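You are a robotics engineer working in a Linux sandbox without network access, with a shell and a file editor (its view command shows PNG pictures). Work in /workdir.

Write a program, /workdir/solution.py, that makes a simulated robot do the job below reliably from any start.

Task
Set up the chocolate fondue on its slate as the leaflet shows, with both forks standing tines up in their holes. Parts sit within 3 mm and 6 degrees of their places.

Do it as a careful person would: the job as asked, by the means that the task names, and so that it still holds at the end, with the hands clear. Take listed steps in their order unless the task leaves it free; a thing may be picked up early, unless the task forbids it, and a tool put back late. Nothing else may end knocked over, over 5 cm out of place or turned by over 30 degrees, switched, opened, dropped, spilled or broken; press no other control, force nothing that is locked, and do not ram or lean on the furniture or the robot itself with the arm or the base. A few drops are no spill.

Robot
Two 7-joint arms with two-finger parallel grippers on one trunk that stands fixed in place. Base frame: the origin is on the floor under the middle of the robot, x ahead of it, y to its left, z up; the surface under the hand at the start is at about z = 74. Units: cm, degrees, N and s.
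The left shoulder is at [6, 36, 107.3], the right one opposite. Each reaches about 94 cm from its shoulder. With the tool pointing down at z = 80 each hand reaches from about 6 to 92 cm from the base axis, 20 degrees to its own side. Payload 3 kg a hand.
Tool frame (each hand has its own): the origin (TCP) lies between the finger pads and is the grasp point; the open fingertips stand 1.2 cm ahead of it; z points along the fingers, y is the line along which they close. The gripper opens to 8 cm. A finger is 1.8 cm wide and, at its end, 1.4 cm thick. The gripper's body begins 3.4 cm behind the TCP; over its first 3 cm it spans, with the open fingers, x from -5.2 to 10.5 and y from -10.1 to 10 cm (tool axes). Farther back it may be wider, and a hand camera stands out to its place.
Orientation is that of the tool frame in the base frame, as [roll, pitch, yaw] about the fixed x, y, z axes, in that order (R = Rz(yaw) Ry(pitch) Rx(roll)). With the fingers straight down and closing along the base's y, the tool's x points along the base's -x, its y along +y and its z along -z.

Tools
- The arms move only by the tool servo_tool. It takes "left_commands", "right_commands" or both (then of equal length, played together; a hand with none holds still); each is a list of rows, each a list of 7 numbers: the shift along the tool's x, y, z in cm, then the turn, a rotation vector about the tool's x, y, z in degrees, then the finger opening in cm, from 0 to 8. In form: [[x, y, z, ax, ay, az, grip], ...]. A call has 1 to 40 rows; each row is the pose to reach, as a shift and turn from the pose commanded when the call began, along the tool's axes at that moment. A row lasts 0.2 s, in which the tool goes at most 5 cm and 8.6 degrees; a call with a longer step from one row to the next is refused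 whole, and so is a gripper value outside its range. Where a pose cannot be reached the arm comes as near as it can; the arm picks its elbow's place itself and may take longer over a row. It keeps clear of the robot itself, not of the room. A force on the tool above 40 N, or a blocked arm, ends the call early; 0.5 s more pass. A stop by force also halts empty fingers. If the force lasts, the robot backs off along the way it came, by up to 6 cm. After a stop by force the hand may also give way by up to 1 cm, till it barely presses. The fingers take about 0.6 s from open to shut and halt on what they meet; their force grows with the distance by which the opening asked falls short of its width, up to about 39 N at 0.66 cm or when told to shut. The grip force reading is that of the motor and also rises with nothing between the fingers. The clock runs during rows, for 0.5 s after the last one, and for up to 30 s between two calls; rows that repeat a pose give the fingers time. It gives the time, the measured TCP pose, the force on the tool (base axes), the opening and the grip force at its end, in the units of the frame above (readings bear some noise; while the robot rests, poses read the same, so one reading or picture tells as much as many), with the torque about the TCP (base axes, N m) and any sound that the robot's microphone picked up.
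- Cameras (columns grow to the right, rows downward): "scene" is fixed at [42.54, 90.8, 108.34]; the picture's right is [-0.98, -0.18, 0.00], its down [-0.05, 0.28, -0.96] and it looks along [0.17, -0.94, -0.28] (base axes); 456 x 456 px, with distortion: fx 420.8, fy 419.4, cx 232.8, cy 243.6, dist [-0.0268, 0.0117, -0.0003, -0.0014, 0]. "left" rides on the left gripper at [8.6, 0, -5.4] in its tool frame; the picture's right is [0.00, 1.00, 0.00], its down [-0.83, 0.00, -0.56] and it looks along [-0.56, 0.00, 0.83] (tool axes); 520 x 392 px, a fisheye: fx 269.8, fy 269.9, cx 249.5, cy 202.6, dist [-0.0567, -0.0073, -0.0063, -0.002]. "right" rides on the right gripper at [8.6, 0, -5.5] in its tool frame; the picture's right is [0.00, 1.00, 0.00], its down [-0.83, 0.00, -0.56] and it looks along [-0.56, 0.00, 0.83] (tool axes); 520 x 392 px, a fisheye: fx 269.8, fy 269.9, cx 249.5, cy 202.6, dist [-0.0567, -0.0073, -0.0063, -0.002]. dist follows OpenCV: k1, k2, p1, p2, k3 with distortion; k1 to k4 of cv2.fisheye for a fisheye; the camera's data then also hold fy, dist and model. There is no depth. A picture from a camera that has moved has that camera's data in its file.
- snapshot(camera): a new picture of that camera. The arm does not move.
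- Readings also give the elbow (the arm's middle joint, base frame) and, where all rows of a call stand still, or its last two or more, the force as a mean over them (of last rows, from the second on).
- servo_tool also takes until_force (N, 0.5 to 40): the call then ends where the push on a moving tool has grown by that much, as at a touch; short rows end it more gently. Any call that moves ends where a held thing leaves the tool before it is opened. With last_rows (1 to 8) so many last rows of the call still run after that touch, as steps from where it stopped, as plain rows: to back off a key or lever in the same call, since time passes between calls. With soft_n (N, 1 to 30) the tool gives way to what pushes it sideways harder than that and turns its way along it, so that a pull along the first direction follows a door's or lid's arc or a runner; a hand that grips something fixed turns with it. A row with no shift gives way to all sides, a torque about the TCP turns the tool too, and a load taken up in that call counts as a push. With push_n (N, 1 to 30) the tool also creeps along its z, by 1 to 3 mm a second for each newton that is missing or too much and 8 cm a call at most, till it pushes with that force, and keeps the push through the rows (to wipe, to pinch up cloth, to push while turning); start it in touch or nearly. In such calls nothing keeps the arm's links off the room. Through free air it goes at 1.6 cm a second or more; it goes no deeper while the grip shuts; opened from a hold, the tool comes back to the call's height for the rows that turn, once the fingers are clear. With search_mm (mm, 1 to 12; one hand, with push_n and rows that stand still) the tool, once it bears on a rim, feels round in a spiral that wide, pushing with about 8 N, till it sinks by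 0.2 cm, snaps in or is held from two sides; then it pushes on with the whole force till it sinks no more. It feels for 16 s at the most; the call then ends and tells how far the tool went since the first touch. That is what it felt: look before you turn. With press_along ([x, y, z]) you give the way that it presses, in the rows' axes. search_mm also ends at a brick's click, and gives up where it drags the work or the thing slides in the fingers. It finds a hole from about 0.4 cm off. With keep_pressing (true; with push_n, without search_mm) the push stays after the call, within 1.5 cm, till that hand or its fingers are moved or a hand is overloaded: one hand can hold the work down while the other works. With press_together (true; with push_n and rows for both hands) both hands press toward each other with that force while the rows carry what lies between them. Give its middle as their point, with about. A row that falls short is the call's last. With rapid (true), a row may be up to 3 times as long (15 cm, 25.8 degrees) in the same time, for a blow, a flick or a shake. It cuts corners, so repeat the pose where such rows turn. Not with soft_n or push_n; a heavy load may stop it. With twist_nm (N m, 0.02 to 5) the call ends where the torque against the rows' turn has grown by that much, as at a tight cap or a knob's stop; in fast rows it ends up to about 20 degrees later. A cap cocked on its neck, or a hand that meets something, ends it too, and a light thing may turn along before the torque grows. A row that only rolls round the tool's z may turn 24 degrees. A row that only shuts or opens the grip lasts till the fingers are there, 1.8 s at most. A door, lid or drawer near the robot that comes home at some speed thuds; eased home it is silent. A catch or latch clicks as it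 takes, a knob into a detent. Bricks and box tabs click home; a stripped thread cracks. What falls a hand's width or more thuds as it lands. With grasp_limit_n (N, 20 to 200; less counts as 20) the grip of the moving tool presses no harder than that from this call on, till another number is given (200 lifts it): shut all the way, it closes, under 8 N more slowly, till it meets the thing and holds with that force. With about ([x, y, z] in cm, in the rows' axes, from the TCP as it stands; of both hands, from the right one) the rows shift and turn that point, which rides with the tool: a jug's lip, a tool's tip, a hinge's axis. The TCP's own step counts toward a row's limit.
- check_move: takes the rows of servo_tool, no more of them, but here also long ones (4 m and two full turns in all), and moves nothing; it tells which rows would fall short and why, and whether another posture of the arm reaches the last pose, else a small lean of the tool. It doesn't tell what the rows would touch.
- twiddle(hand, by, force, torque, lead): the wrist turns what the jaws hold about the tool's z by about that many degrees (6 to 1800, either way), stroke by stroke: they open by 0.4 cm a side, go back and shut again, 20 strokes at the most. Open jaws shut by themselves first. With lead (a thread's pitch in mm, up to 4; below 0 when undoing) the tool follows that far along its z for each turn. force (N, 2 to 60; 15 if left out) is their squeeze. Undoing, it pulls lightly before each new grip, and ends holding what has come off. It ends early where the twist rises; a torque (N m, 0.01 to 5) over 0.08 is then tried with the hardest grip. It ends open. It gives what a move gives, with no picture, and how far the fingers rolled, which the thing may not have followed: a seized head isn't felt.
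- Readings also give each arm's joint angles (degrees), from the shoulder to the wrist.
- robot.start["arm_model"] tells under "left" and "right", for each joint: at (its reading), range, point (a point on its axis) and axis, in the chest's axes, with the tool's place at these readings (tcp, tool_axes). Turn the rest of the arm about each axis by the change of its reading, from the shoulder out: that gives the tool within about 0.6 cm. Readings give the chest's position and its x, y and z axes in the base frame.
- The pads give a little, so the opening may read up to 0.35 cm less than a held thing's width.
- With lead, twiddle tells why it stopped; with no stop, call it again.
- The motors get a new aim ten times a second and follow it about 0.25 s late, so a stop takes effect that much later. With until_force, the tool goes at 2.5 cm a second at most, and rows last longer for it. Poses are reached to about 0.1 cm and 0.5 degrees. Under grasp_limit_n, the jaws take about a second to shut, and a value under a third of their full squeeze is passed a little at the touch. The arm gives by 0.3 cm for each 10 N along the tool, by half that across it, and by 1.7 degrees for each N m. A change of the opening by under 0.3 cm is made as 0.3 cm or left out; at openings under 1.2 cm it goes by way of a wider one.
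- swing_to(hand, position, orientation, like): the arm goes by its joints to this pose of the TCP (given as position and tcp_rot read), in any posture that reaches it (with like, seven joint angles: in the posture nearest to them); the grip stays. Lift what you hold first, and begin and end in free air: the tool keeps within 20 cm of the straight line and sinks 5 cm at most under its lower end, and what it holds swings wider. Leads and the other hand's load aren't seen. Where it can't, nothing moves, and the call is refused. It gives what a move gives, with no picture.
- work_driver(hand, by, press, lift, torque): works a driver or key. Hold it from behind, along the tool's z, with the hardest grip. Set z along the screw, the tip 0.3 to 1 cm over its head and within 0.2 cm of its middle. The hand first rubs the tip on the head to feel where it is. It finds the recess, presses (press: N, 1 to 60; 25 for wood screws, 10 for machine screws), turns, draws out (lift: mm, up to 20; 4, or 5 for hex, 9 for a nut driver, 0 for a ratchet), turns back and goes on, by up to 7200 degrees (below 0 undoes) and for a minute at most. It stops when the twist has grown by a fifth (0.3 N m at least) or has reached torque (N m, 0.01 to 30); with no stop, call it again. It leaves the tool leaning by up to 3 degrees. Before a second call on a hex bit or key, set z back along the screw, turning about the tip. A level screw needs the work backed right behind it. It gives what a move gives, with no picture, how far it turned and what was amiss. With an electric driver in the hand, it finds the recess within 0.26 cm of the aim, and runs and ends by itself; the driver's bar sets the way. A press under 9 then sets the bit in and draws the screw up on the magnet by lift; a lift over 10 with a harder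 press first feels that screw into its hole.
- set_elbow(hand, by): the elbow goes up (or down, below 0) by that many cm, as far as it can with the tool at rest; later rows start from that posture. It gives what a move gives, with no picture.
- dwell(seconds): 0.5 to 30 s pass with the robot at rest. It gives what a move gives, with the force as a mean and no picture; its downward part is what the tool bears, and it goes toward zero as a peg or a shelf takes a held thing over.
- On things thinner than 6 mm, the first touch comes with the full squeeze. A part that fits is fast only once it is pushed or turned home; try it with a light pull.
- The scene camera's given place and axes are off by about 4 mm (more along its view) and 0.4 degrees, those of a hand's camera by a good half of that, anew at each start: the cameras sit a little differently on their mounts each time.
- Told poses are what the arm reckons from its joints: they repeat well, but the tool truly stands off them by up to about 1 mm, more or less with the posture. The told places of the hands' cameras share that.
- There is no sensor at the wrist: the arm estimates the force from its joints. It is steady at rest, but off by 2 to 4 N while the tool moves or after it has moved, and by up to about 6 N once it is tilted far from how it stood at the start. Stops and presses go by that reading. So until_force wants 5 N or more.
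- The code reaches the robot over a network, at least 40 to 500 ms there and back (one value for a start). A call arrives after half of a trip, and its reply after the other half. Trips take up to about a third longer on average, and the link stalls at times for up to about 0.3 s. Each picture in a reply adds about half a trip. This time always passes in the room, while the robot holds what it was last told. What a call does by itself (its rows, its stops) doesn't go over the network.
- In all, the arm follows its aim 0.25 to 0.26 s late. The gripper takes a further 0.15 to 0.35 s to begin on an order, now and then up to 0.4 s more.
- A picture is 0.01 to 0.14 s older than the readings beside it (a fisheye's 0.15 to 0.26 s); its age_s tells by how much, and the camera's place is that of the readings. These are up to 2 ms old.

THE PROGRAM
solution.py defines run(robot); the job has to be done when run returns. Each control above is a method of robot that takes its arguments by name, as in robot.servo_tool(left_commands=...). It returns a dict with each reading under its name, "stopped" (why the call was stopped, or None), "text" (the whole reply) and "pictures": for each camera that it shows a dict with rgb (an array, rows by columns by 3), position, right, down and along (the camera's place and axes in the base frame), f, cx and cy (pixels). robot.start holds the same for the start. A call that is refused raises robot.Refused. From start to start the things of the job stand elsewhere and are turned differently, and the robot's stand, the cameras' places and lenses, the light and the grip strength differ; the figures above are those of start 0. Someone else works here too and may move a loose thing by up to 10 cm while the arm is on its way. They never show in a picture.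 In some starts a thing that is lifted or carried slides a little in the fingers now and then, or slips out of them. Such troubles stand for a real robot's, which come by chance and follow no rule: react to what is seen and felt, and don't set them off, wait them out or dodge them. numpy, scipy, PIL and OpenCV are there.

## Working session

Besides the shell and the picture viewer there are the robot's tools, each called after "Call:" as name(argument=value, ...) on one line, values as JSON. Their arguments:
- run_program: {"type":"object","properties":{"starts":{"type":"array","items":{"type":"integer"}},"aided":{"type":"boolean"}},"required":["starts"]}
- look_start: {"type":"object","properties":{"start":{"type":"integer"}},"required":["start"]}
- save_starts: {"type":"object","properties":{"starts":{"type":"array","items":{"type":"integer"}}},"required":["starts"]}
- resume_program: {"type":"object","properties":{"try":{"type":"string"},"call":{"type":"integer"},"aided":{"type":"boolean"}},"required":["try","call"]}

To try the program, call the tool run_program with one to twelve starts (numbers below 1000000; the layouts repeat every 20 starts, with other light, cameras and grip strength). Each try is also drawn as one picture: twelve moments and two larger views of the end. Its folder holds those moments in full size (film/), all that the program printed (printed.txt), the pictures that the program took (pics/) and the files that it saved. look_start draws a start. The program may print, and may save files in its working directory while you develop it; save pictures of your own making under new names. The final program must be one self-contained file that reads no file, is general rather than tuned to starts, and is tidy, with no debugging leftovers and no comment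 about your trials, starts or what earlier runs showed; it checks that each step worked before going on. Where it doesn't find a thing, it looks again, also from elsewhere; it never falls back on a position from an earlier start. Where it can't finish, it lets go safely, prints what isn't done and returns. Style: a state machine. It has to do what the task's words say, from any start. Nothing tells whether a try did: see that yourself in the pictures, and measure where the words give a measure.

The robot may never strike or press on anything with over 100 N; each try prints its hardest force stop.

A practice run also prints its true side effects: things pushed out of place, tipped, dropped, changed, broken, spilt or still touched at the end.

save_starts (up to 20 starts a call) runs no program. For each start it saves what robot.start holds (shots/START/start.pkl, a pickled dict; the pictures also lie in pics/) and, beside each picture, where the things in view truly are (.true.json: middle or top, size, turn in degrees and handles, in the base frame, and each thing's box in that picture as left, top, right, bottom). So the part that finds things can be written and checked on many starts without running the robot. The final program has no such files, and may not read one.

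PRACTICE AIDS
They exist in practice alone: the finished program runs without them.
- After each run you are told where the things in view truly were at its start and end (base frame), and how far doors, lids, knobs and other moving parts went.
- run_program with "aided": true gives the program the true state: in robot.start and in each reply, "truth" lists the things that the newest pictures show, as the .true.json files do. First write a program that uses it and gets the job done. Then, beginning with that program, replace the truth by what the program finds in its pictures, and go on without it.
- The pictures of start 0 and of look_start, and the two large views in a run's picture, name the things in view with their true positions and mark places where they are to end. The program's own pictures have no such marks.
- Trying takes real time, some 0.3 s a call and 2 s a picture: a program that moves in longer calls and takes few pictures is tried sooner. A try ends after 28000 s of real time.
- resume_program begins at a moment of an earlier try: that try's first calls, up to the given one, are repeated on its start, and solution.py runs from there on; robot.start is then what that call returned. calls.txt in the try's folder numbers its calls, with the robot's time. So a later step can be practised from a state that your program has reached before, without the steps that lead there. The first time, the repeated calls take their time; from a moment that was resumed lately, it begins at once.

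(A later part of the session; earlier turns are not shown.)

View /workdir/tmp/m_scene_0.png

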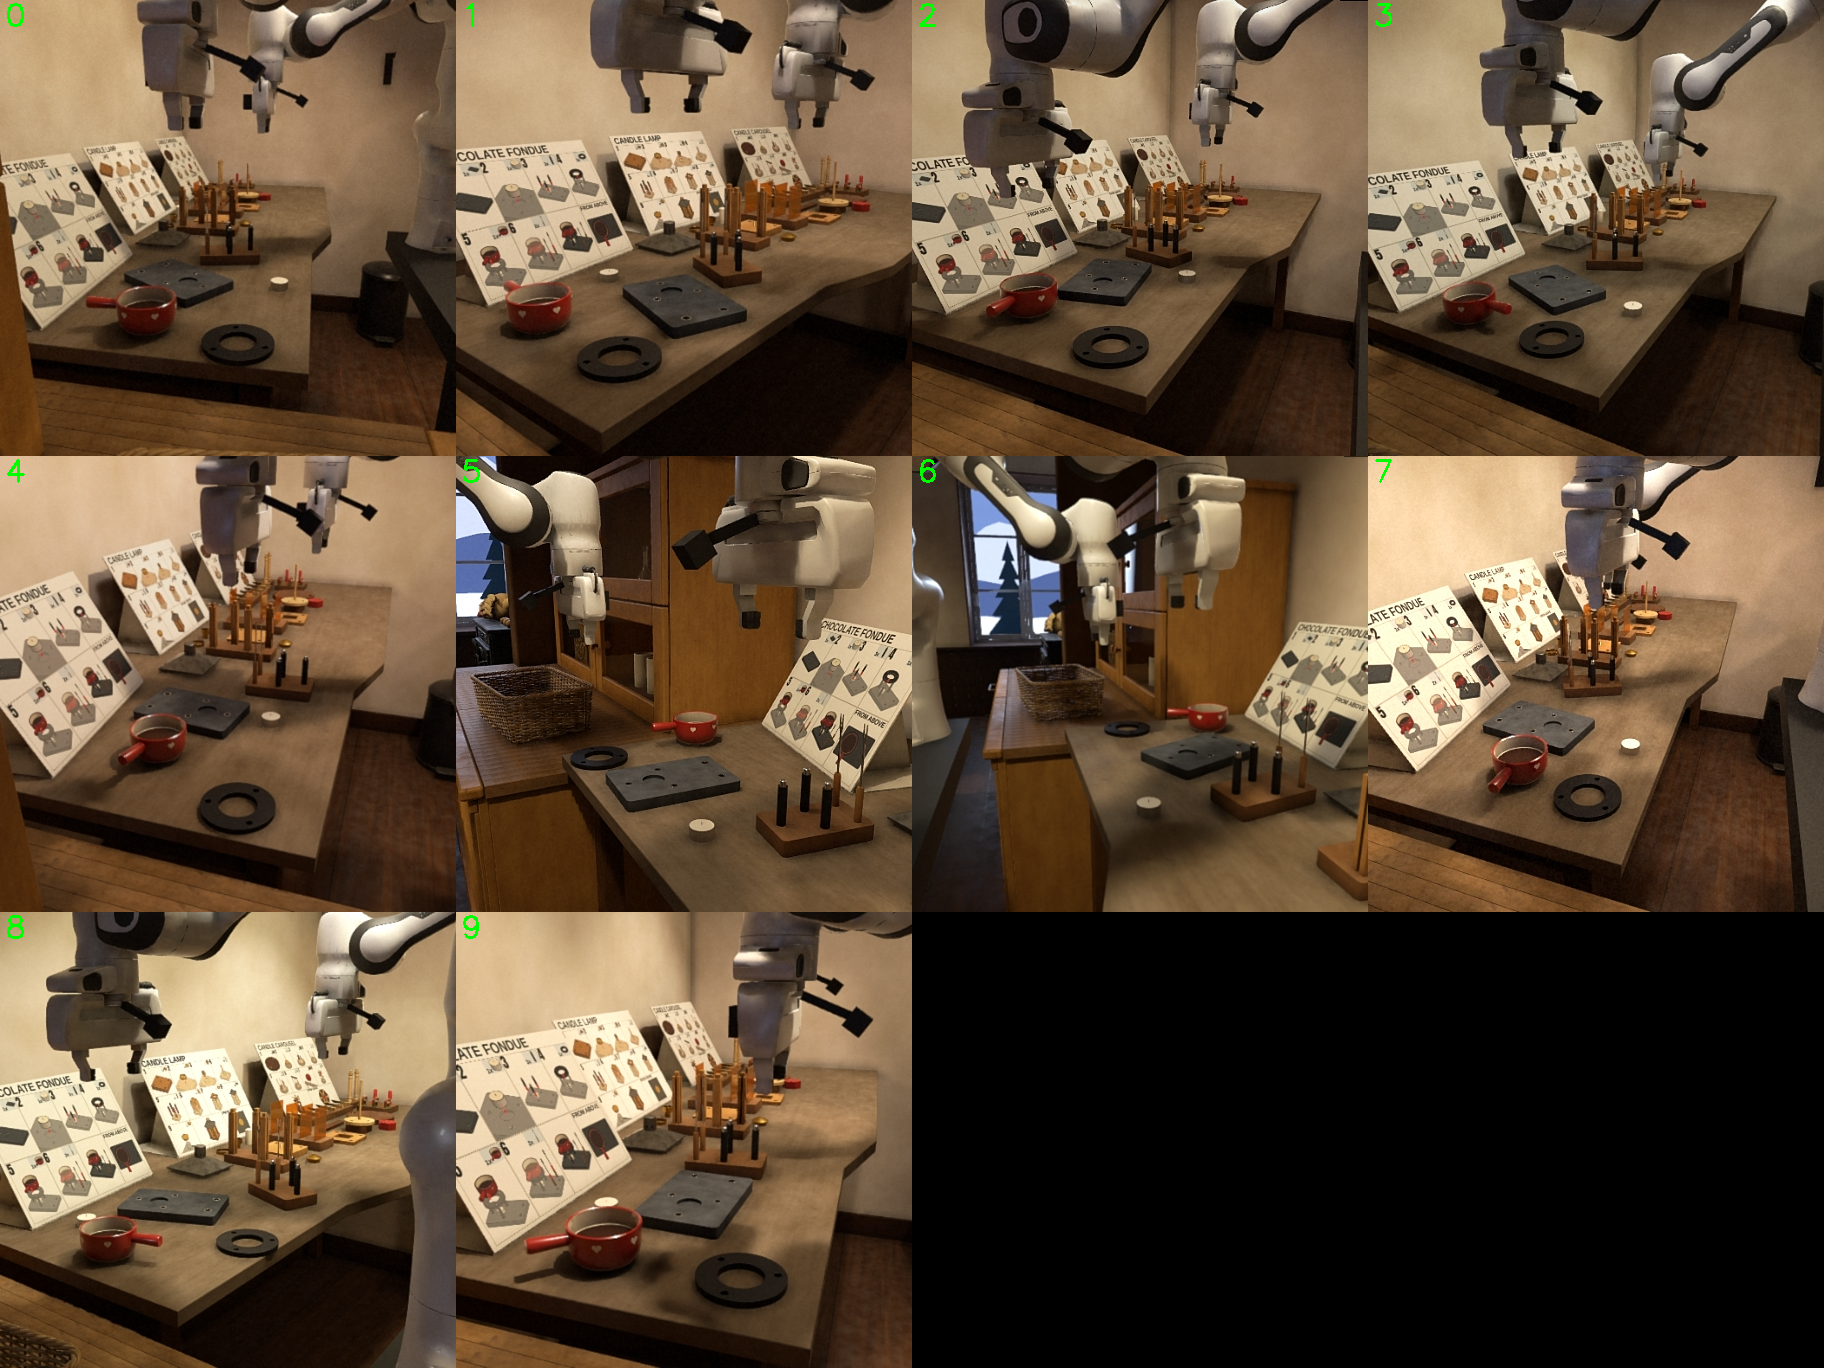

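View /workdir/tmp/m_left_0.png

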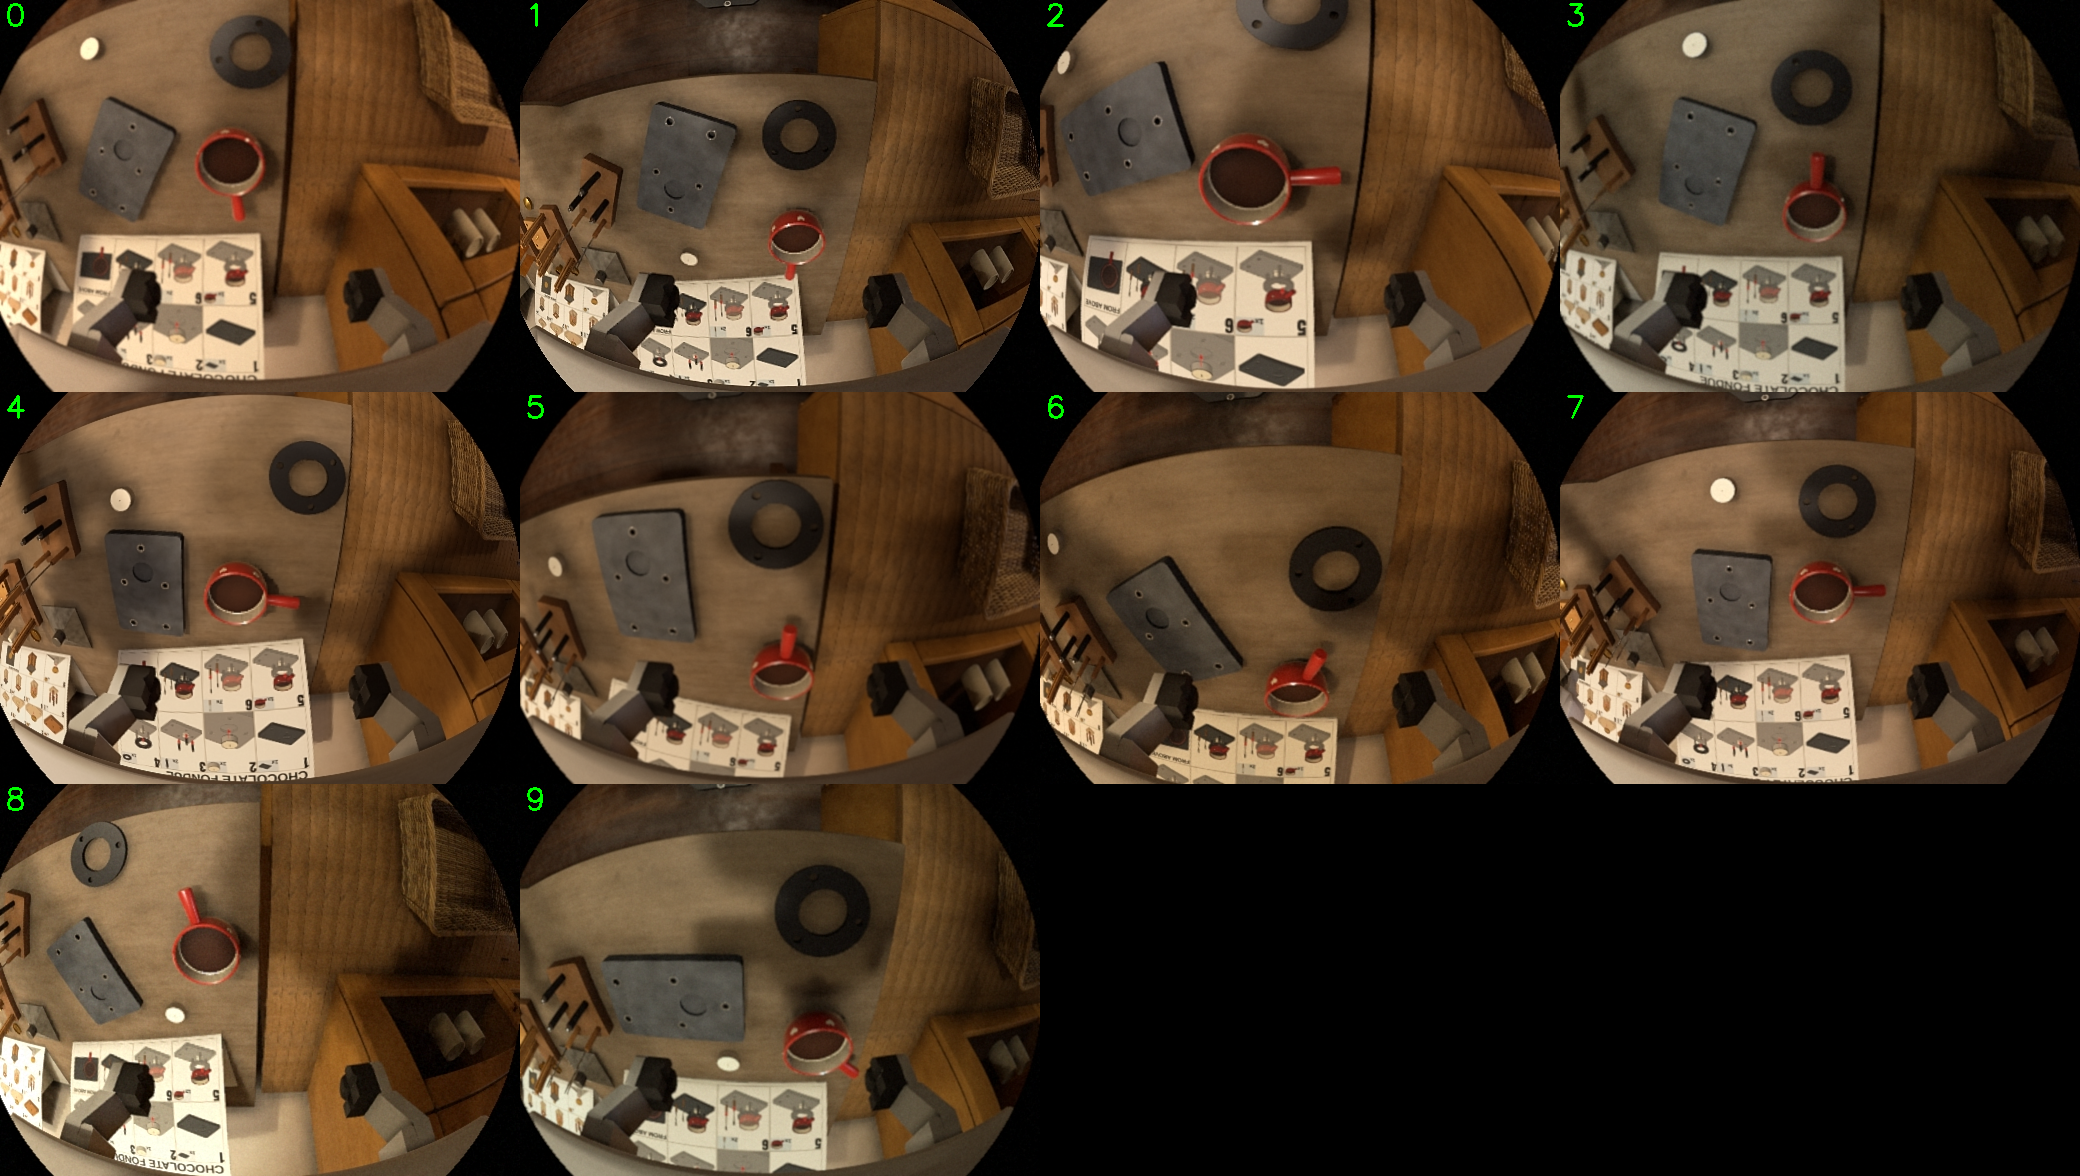

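View /workdir/tmp/m_right_1.png

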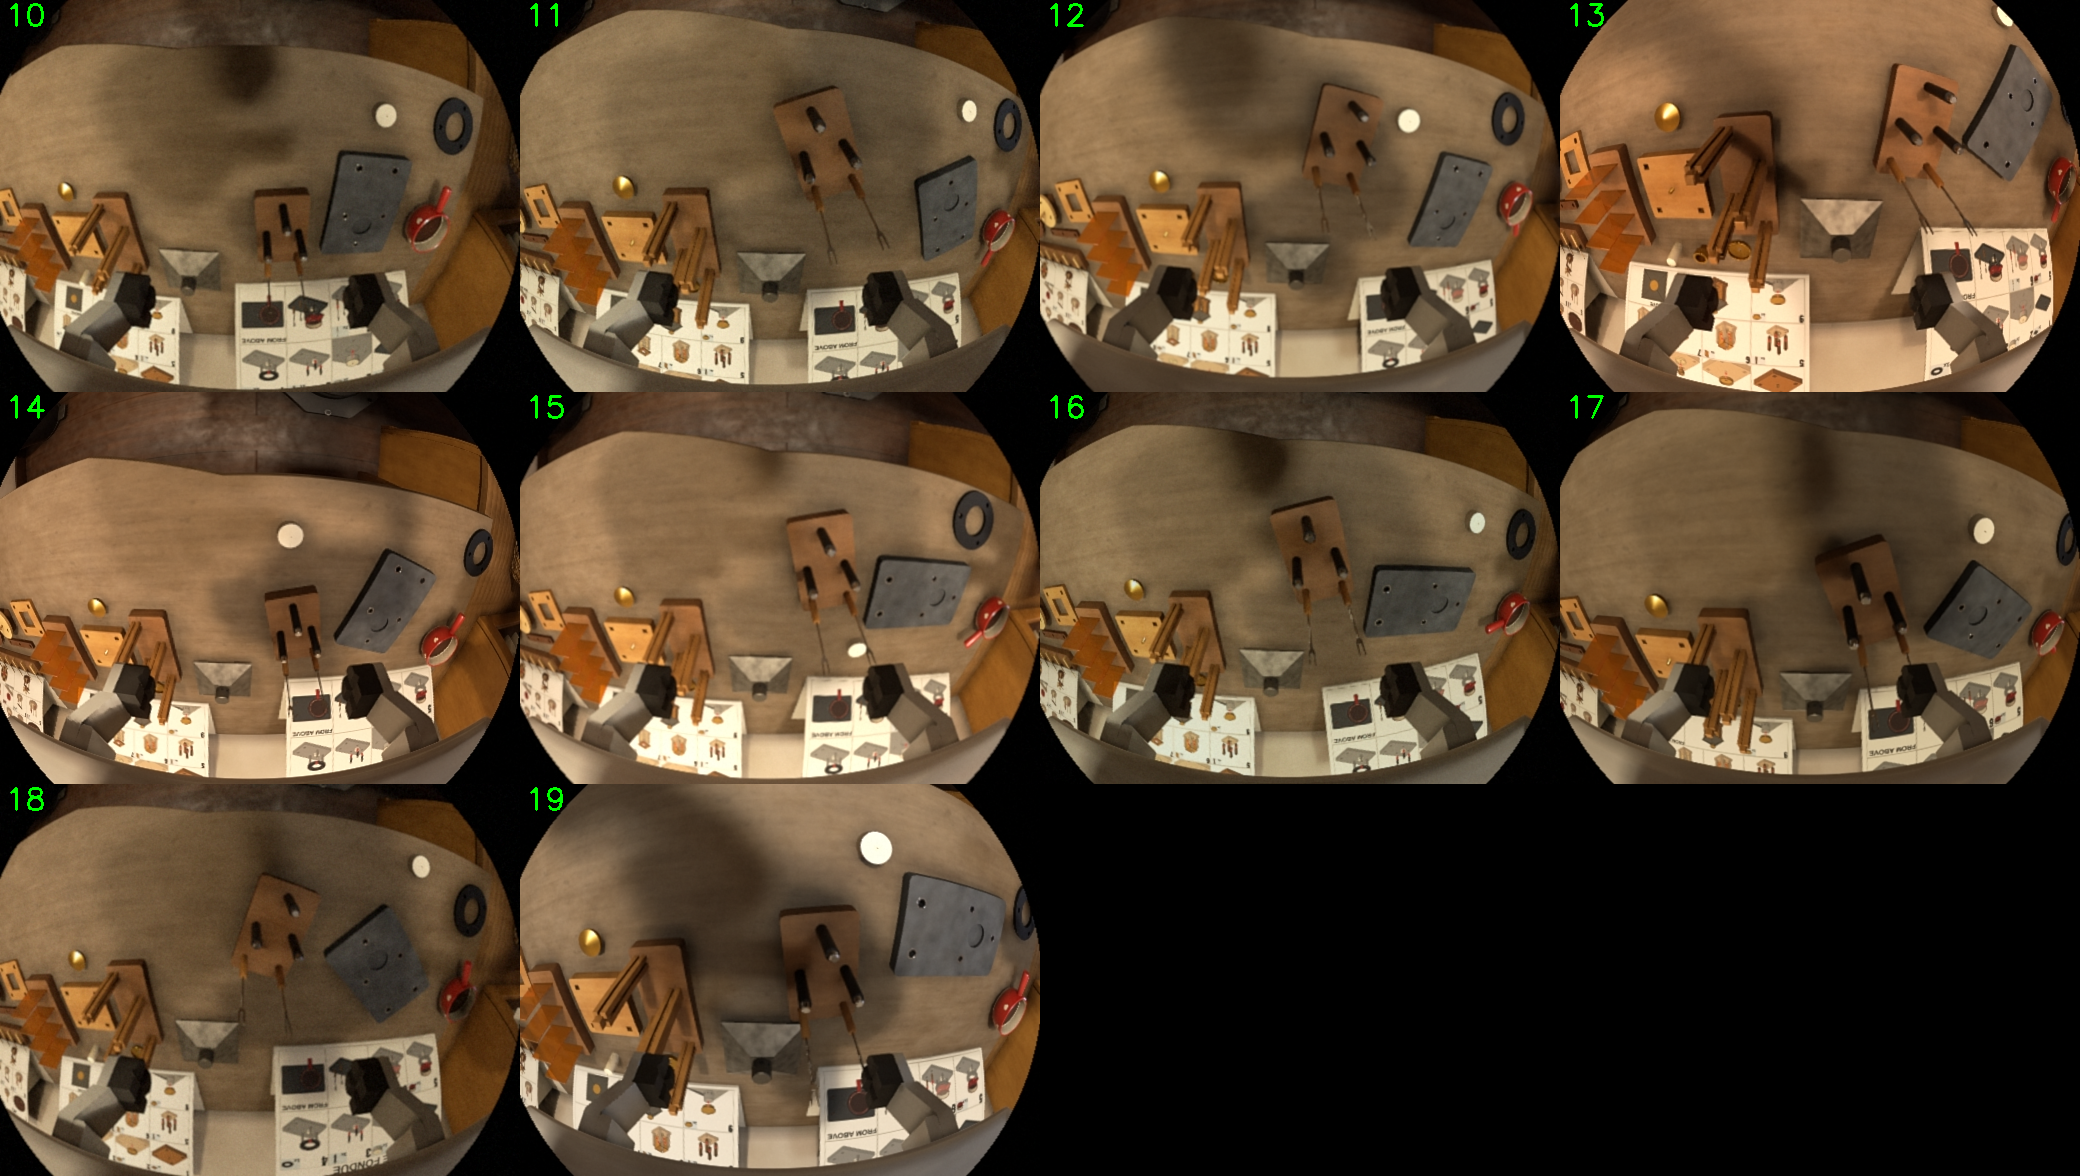

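```bash
cd /workdir; grep -o '{"name": "fondue leaflet[^}]*}' shots/2/pics/*.json | head -2; cat > lib0.py <<'E'
import numpy as np, cv2, pickle
from scipy.spatial.transform import Rotation as Rot
def Rrpy(r): return Rot.from_euler('xyz',r,degrees=True).as_matrix()
def Rz(a): return Rot.from_euler('z',a,degrees=True).as_matrix()
def Ry(a): return Rot.from_euler('y',a,degrees=True).as_matrix()
def Rx(a): return Rot.from_euler('x',a,degrees=True).as_matrix()
DOWN=np.diag([-1.,1,-1])
class Bot:
    def __init__(s,robot):
        s.r=robot; s.last=robot.start; s.grip={'left':8,'right':8}; s.log=[]
    def pose(s,h): return np.array(s.last[h+'_position']),Rrpy(s.last[h+'_tcp_rot'])
    def move(s,h,p,R,grip=None,step=4.0,astep=8.0,**kw):
        if grip is not None: s.grip[h]=grip
        while True:
            p0,R0=s.pose(h)
            d=R0.T@(np.array(p,float)-p0); rv=np.degrees(Rot.from_matrix(R0.T@R).as_rotvec())
            n=int(max(1,np.ceil(np.linalg.norm(d)/step),np.ceil(np.linalg.norm(rv)/astep)))
            rows=[[*(d*k/n),*(rv*k/n),s.grip[h]] for k in range(1,min(n,38)+1)]
            rows+= [rows[-1]]*2
            s.last=s.r.servo_tool(**{h+'_commands':[[float(x) for x in r] for r in rows]},**kw)
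            if n<=38 or s.last['stopped']: break
        p1,R1=s.pose(h)
        print(h,'t',s.last['t'],'err',np.round(p1-p,2),np.round(np.degrees(Rot.from_matrix(R1.T@R).as_rotvec()),1),'F',s.last[h+'_contact_force'],'w',s.last[h+'_gripper_width'],'stop',s.last['stopped'],'q',s.last[h+'_joint angles'],list(s.last.get('pictures',{})))
        return s.last
    def snap(s,cam,tag=''):
        r=s.r.snapshot(camera=cam)
        s.log.append((tag,cam,r,{k:v for k,v in s.last.items() if k!='pictures'}))
        return r
    def save(s): pickle.dump(s.log,open('log.pkl','wb'))
def campose(cpos,pitch,yaw=0):
    "tool pose for a camera at cpos; the tool leans forward by pitch"
    R=Rz(yaw)@Ry(-pitch)@DOWN
    return np.array(cpos)-R@np.array([8.6,0,-5.4]),R
E
cat lib0.py > solution.py; cat >> solution.py <<'E'
def run(robot):
    b=Bot(robot)
    b.move('right',[45,-35,108],DOWN)
    print(b.last['text'])
    for c,pi in [((64,6,104),30),((72,12,100),25),((72,0,100),25),((70,12,94),25),((70,0,96),25)]:
        p,R=campose(c,pi)
        print(p)
        b.move('left',p,R); r=b.snap('left')
    print(r['text'],r.keys())
    b.move('left',[60,5,105],DOWN)
    for c in [(65,0,100),(65,0,92)]:
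        p,R=campose(c,-25); b.move('left',p,R); b.snap('left')
    b.move('left',[60,15,105],DOWN)
    for c,pi in [((50,24,92),-25),((62,22,95),-10)]:
        p,R=campose(c,pi); b.move('left',p,R); b.snap('left')
    b.move('left',[50,30,105],DOWN)
    for c,pi in [((45,-20,100),0),((42,-20,90),25)]:
        p,R=campose(c,pi); b.move('right',p,R); b.snap('right')
    b.save()
E
```

```text
shots/2/pics/000_left.true.json:{"name": "fondue leaflet", "centre": [92.8, 6.4, 87.3], "size": [42.0, 19.3, 26.5], "yaw": -89.0, "tilt": 0, "foot_top_z": [74.0, 100.5], "box": [19, 228, 280, 387]}
shots/2/pics/000_right.true.json:{"name": "fondue leaflet", "centre": [92.8, 6.4, 87.3], "size": [42.0, 19.3, 26.5], "yaw": -89.0, "tilt": 0, "foot_top_z": [74.0, 100.5], "box": [276, 253, 476, 399]}
```

Call:
run_program(starts=[2], aided=true)

```text
start 2: the program ran to its end; ended at 40 s after 26 calls; force stops 0; side effects: none; picture: runs/003_start2/film.png
truly, at the start (base frame, cm): fondue slate middle [65.0, 0.8, 75.0], turned -79.0 degrees; warmer leg middle [63.7, -17.6, 79.6], turned -106.0 degrees; warmer leg middle [62.2, -23.0, 79.6], turned -106.0 degrees; warmer leg middle [57.7, -18.8, 79.6], turned -106.0 degrees; fondue fork middle [69.0, -19.2, 83.3], turned -106.0 degrees; fondue fork middle [67.4, -24.5, 83.3], turned -106.0 degrees; warmer candle middle [50.7, -8.4, 74.9], turned 14.0 degrees; warmer ring middle [50.7, 24.4, 74.5], turned -112.0 degrees; fondue pot middle [70.3, 21.9, 76.9], turned -175.0 degrees; fork holder middle [62.9, -20.3, 75.3], turned -106.0 degrees; grooved post middle [66.0, -42.4, 82.1], turned 90.0 degrees; grooved post middle [71.0, -38.4, 82.1], turned 180.0 degrees; fondue leaflet middle [92.8, 6.4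, 87.3], turned -89.0 degrees; grooved post middle [76.0, -42.4, 82.1], turned 90.0 degrees; grooved post middle [81.0, -38.4, 82.1], turned 90.0 degrees; post holder middle [73.5, -40.4, 75.2], turned -90.0 degrees
truly, at the end (base frame, cm): fondue slate middle [65.0, 0.8, 75.0], turned -79.0 degrees; warmer leg middle [63.7, -17.6, 79.6], turned -106.0 degrees; warmer leg middle [62.2, -23.0, 79.6], turned -106.0 degrees; warmer leg middle [57.7, -18.8, 79.6], turned -106.0 degrees; fondue fork middle [69.0, -19.2, 83.3], turned -106.0 degrees; fondue fork middle [67.4, -24.5, 83.3], turned -106.0 degrees; warmer candle middle [50.7, -8.4, 74.9], turned 14.0 degrees; warmer ring middle [50.7, 24.4, 74.5], turned -112.0 degrees; fondue pot middle [70.3, 21.9, 76.9], turned -175.0 degrees; fork holder middle [62.9, -20.3, 75.3], turned -106.0 degrees; grooved post middle [71.0, -38.4, 82.1], turned 180.0 degrees; grooved post middle [66.0, -42.4, 82.1], turned 90.0 degrees; post holder middle [73.5, -40.4, 75.2], turned -90.0 degrees; grooved post middle [76.0, -42.4, 82.1], turned 90.0 degrees; lamp roof middle [83.5, -27.2, 77.3], turned -92.0 degrees; grooved post middle [81.0, -38.4, 82.1], turned 90.0 degrees
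t_wrist_torque: [0.0, 0.29, -0.06]
right_gripper_width: 8.0
right_finger_force: 0.3
right_joint angles: [4.1, -28.4, -2.5, 145.7, -1.3, 62.5, 2.6]
right_elbow: [-1.71, -36.88, 139.0]
right joints allow a turn about the tool's z of: [170.0, -260.0]
chest position: [-0.01, 0.01, 107.3]
chest axes: [[1.0, -0.0001, 0.0], [0.0001, 1.0, 0.0], [0.0, 0.0, 1.0]]
[ 74.14781847   6.         103.62346282]
left t 4.4 err [-0.01 -0.01 -0.01] [ 0.1 -0.   0.2] F [-1.8, -2.0, 0.7] w 8.0 stop None q [24.4, 25.0, 0.5, 98.2, -24.2, 31.5, 42.8] []
[82.07638558 12.         98.740455  ]
left t 6.9 err [-0.01  0.03  0.05] [-0.1  0.1 -0.4] F [0.5, -1.1, 0.4] w 8.0 stop None q [15.6, 38.8, 3.5, 81.9, -16.4, 36.3, 28.8] []
[82.07638558  0.         98.740455  ]
left t 9.6 err [ 0.07  0.01 -0.  ] [-0.   0.  -0.1] F [-0.8, -2.0, 1.2] w 8.0 stop None q [25.4, 50.4, 2.4, 61.4, -17.6, 46.8, 36.2] []
[80.07638558 12.         92.740455  ]
left t 12.3 err [-0.12 -0.05 -0.02] [0.2 0.1 0.4] F [-0.5, -2.8, 0.8] w 8.0 stop None q [17.5, 40.0, 1.1, 89.2, -18.3, 28.0, 33.0] []
[80.07638558  0.         94.740455  ]
left t 15.0 err [0.01 0.04 0.01] [-0.   0.  -0.1] F [0.0, -2.8, 0.6] w 8.0 stop None q [26.7, 48.0, 0.8, 71.4, -18.5, 39.5, 39.1] []
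taken dict_keys(['stopped', 'text', 'taken', 'truth', 'pictures'])
left t 18.1 err [ 0.1  -0.05  0.1 ] [-0.  -0.  -0.2] F [0.8, -0.3, 0.1] w 8.0 stop None q [21.1, 14.2, 9.5, 103.1, -2.6, 63.0, 31.4] []
left t 20.4 err [-1.    0.49  1.16] [-0.3  2.2 -0.1] F [2.2, -0.3, -0.6] w 8.0 stop None q [23.4, 69.5, 9.7, 27.1, 1.9, 103.8, 28.5] []
left t 22.0 err [-1.06  0.52  7.2 ] [-0.1  1.6 -0. ] F [2.9, -1.2, -0.7] w 8.0 stop None q [23.4, 71.2, 9.7, 26.8, 1.8, 103.0, 28.3] []
left t 25.6 err [-0.05  0.04 -0.09] [-0.  -0.1  0.2] F [0.3, -0.8, -0.2] w 8.0 stop None q [12.0, 6.6, 9.6, 113.6, -1.2, 60.0, 22.3] []
left t 28.1 err [ 0.04 -0.03  0.03] [0.1 0.2 0. ] F [2.0, 1.1, 0.3] w 8.0 stop None q [6.1, 27.3, 6.2, 115.8, 2.4, 61.3, 10.6] []
left t 30.8 err [ 0.07 -0.02  0.  ] [0.2 0.1 0. ] F [1.3, -1.5, -1.0] w 8.0 stop None q [8.0, 35.7, 4.7, 94.0, -1.0, 60.2, 12.6] []
left t 34.0 err [-0.02  0.07 -0.03] [-0.4 -0.1 -0.2] F [0.8, -1.0, -0.8] w 8.0 stop None q [4.2, -16.4, 3.2, 139.8, 1.5, 56.7, 6.3] []
right t 36.5 err [-0.04  0.05 -0.1 ] [-0.   0.1 -0.1] F [0.6, 0.6, -0.8] w 8.0 stop None q [10.9, 2.7, 7.8, 135.8, -0.5, 41.4, 19.1] []
right t 39.3 err [0.   0.01 0.11] [ 0.  -0.1  0.3] F [0.3, 1.5, 1.0] w 8.0 stop None q [18.0, 7.1, -6.3, 146.8, -66.7, 4.5, 77.3] []
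```

```bash
cd /workdir; ls runs/003_start2 runs/003_start2/pics; head -40 runs/003_start2/printed.txt; cat runs/003_start2/calls.txt | head; cat > v.py <<'E'
import sys,cv2,numpy as np
# usage: v.py out scale cols rot files...
out,sc,cols,rot=sys.argv[1],float(sys.argv[2]),int(sys.argv[3]),int(sys.argv[4])
ims=[]
for f in sys.argv[5:]:
    im=cv2.imread(f)
    if rot: im=im[::-1,::-1]
    im=cv2.resize(im,None,fx=sc,fy=sc,interpolation=cv2.INTER_CUBIC)
    cv2.putText(im,f.split('/')[-1],(5,18),0,.6,(0,255,0),1)
    ims.append(im)
H=max(i.shape[0] for i in ims);W=max(i.shape[1] for i in ims)
ims=[cv2.copyMakeBorder(i,0,H-i.shape[0],0,W-i.shape[1],0) for i in ims]
while len(ims)%cols: ims.append(np.zeros_like(ims[0]))
cv2.imwrite(out,np.vstack([np.hstack(ims[r:r+cols]) for r in range(0,len(ims),cols)]))
E
cd runs/003_start2/pics; python3 ../../../v.py ../../../tmp/a.png 2 2 1 $(ls *left.png | sed -n 3,6p)
```

```text
runs/003_start2:
calls.txt
film
film.png
log.pkl
pics
printed.txt
solution.py

runs/003_start2/pics:
000_left.json
000_left.png
000_right.json
000_right.png
000_scene.json
000_scene.png
003_left.json
003_left.png
006_left.json
006_left.png
008_left.json
008_left.png
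011_left.json
011_left.png
013_left.json
013_left.png
017_left.json
017_left.png
019_left.json
019_left.png
023_left.json
023_left.png
026_left.json
026_left.png
030_right.json
030_right.png
032_right.json
032_right.png
right t 1.9 err [-0.03  0.    0.  ] [-0.   0.1 -0.1] F [1.1, 0.6, 0.1] w 8.0 stop None q [4.1, -28.4, -2.5, 145.7, -1.3, 62.5, 2.6] []
t: 1.9
left_position: [64.6, 24.11, 98.35]
left_tcp_rot: [180.0, 0.0, 179.9]
left_contact_force: [-0.6, -0.7, -0.7]
left_mean force: [-0.48, -0.62, -0.8]
left_wrist_torque: [-0.1, 0.05, 0.06]
left_gripper_width: 8.0
left_finger_force: 0.1
left_joint angles: [7.1, 13.9, 4.6, 113.9, -1.4, 52.3, 12.3]
left_elbow: [21.39, 33.4, 136.0]
right_position: [44.97, -35.0, 108.0]
right_tcp_rot: [-180.0, 0.1, 179.9]
right_contact_force: [1.1, 0.6, 0.1]
right_mean force: [0.64, -0.17, 0.17]
right_wrist_torque: [0.0, 0.29, -0.06]
right_gripper_width: 8.0
right_finger_force: 0.3
right_joint angles: [4.1, -28.4, -2.5, 145.7, -1.3, 62.5, 2.6]
right_elbow: [-1.71, -36.88, 139.0]
right joints allow a turn about the tool's z of: [170.0, -260.0]
chest position: [-0.01, 0.01, 107.3]
chest axes: [[1.0, -0.0001, 0.0], [0.0001, 1.0, 0.0], [0.0, 0.0, 1.0]]
[ 74.14781847   6.         103.62346282]
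left t 4.4 err [-0.01 -0.01 -0.01] [ 0.1 -0.   0.2] F [-1.8, -2.0, 0.7] w 8.0 stop None q [24.4, 25.0, 0.5, 98.2, -24.2, 31.5, 42.8] []
[82.07638558 12.         98.740455  ]
left t 6.9 err [-0.01  0.03  0.05] [-0.1  0.1 -0.4] F [0.5, -1.1, 0.4] w 8.0 stop None q [15.6, 38.8, 3.5, 81.9, -16.4, 36.3, 28.8] []
[82.07638558  0.         98.740455  ]
left t 9.6 err [ 0.07  0.01 -0.  ] [-0.   0.  -0.1] F [-0.8, -2.0, 1.2] w 8.0 stop None q [25.4, 50.4, 2.4, 61.4, -17.6, 46.8, 36.2] []
[80.07638558 12.         92.740455  ]
left t 12.3 err [-0.12 -0.05 -0.02] [0.2 0.1 0.4] F [-0.5, -2.8, 0.8] w 8.0 stop None q [17.5, 40.0, 1.1, 89.2, -18.3, 28.0, 33.0] []
[80.07638558  0.         94.740455  ]
left t 15.0 err [0.01 0.04 0.01] [-0.   0.  -0.1] F [0.0, -2.8, 0.6] w 8.0 stop None q [26.7, 48.0, 0.8, 71.4, -18.5, 39.5, 39.1] []
taken dict_keys(['stopped', 'text', 'taken', 'truth', 'pictures'])
left t 18.1 err [ 0.1  -0.05  0.1 ] [-0.  -0.  -0.2] F [0.8, -0.3, 0.1] w 8.0 stop None q [21.1, 14.2, 9.5, 103.1, -2.6, 63.0, 31.4] []
left t 20.4 err [-1.    0.49  1.16] [-0.3  2.2 -0.1] F [2.2, -0.3, -0.6] w 8.0 stop None q [23.4, 69.5, 9.7, 27.1, 1.9, 103.8, 28.5] []
left t 22.0 err [-1.06  0.52  7.2 ] [-0.1  1.6 -0. ] F [2.9, -1.2, -0.7] w 8.0 stop None q [23.4, 71.2, 9.7, 26.8, 1.8, 103.0, 28.3] []
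left t 25.6 err [-0.05  0.04 -0.09] [-0.  -0.1  0.2] F [0.3, -0.8, -0.2] w 8.0 stop None q [12.0, 6.6, 9.6, 113.6, -1.2, 60.0, 22.3] []
left t 28.1 err [ 0.04 -0.03  0.03] [0.1 0.2 0. ] F [2.0, 1.1, 0.3] w 8.0 stop None q [6.1, 27.3, 6.2, 115.8, 2.4, 61.3, 10.6] []
left t 30.8 err [ 0.07 -0.02  0.  ] [0.2 0.1 0. ] F [1.3, -1.5, -1.0] w 8.0 stop None q [8.0, 35.7, 4.7, 94.0, -1.0, 60.2, 12.6] []
1 1.9 s servo_tool
2 4.4 s servo_tool
3 4.8 s snapshot
4 6.9 s servo_tool
5 7.3 s snapshot
6 9.6 s servo_tool
7 10.0 s snapshot
8 12.3 s servo_tool
9 12.8 s snapshot
10 15.0 s servo_tool
```

View /workdir/tmp/a.png

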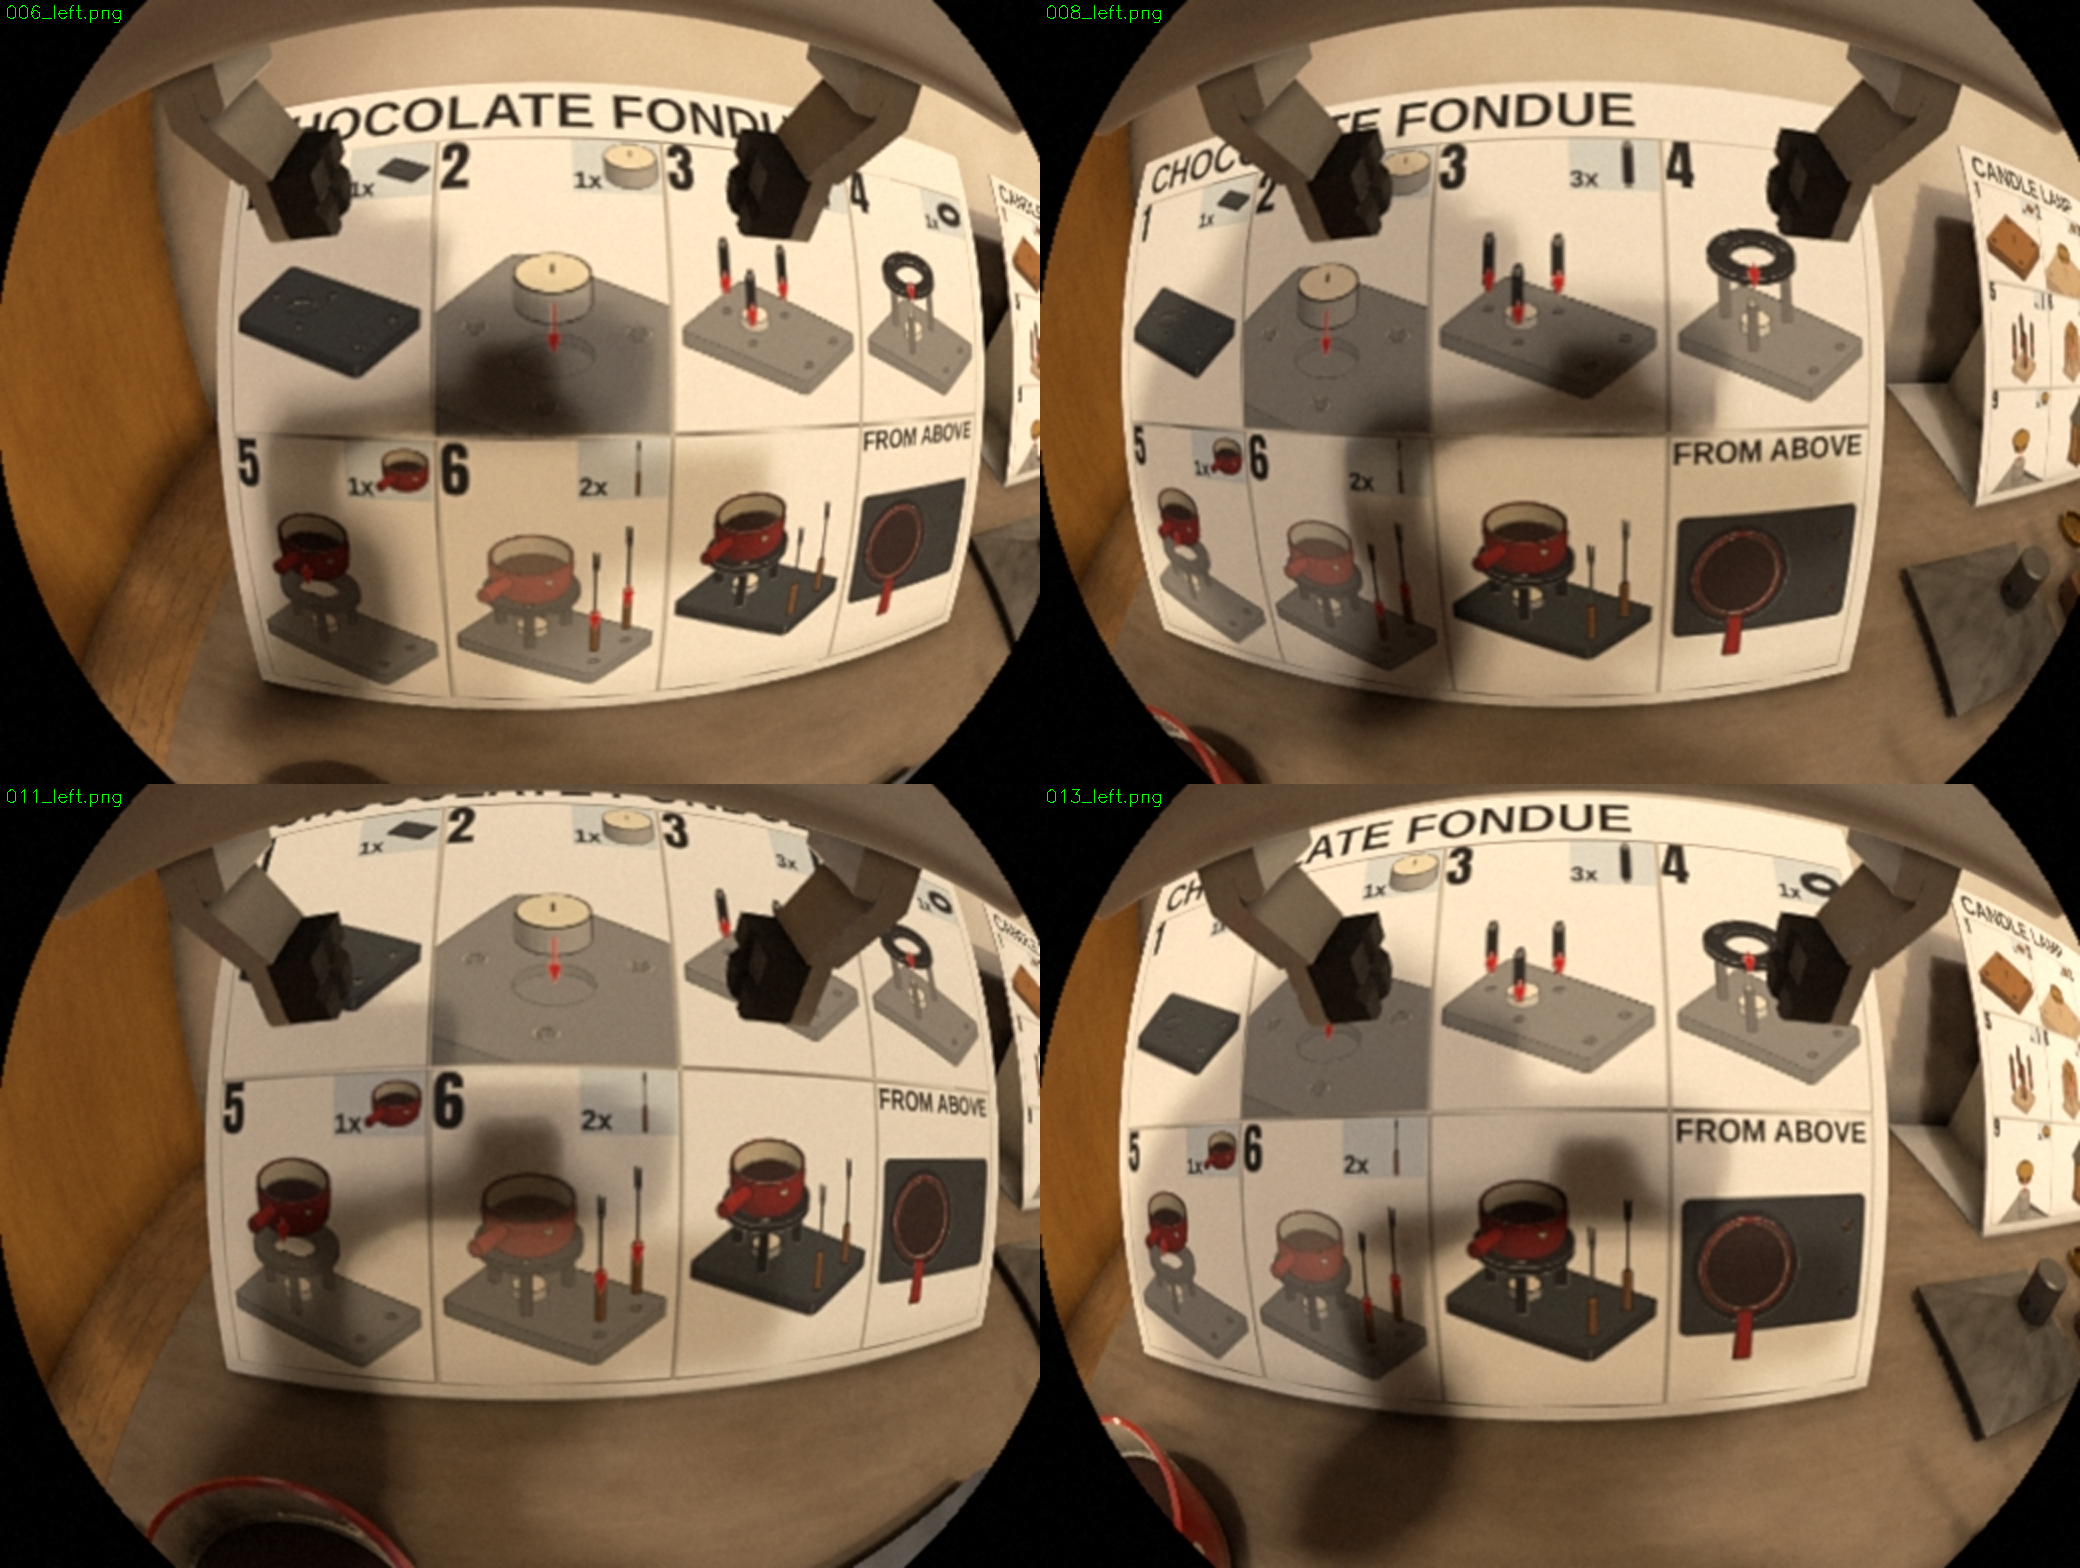

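```bash
cd /workdir/runs/003_start2/pics; python3 ../../../v.py ../../../tmp/a.png 2 2 1 019_left.png 023_left.png 030_right.png 032_right.png;  python3 ../../../v.py ../../../tmp/b.png 2 2 1 026_left.png 017_left.png
```

```text
(no output)
```

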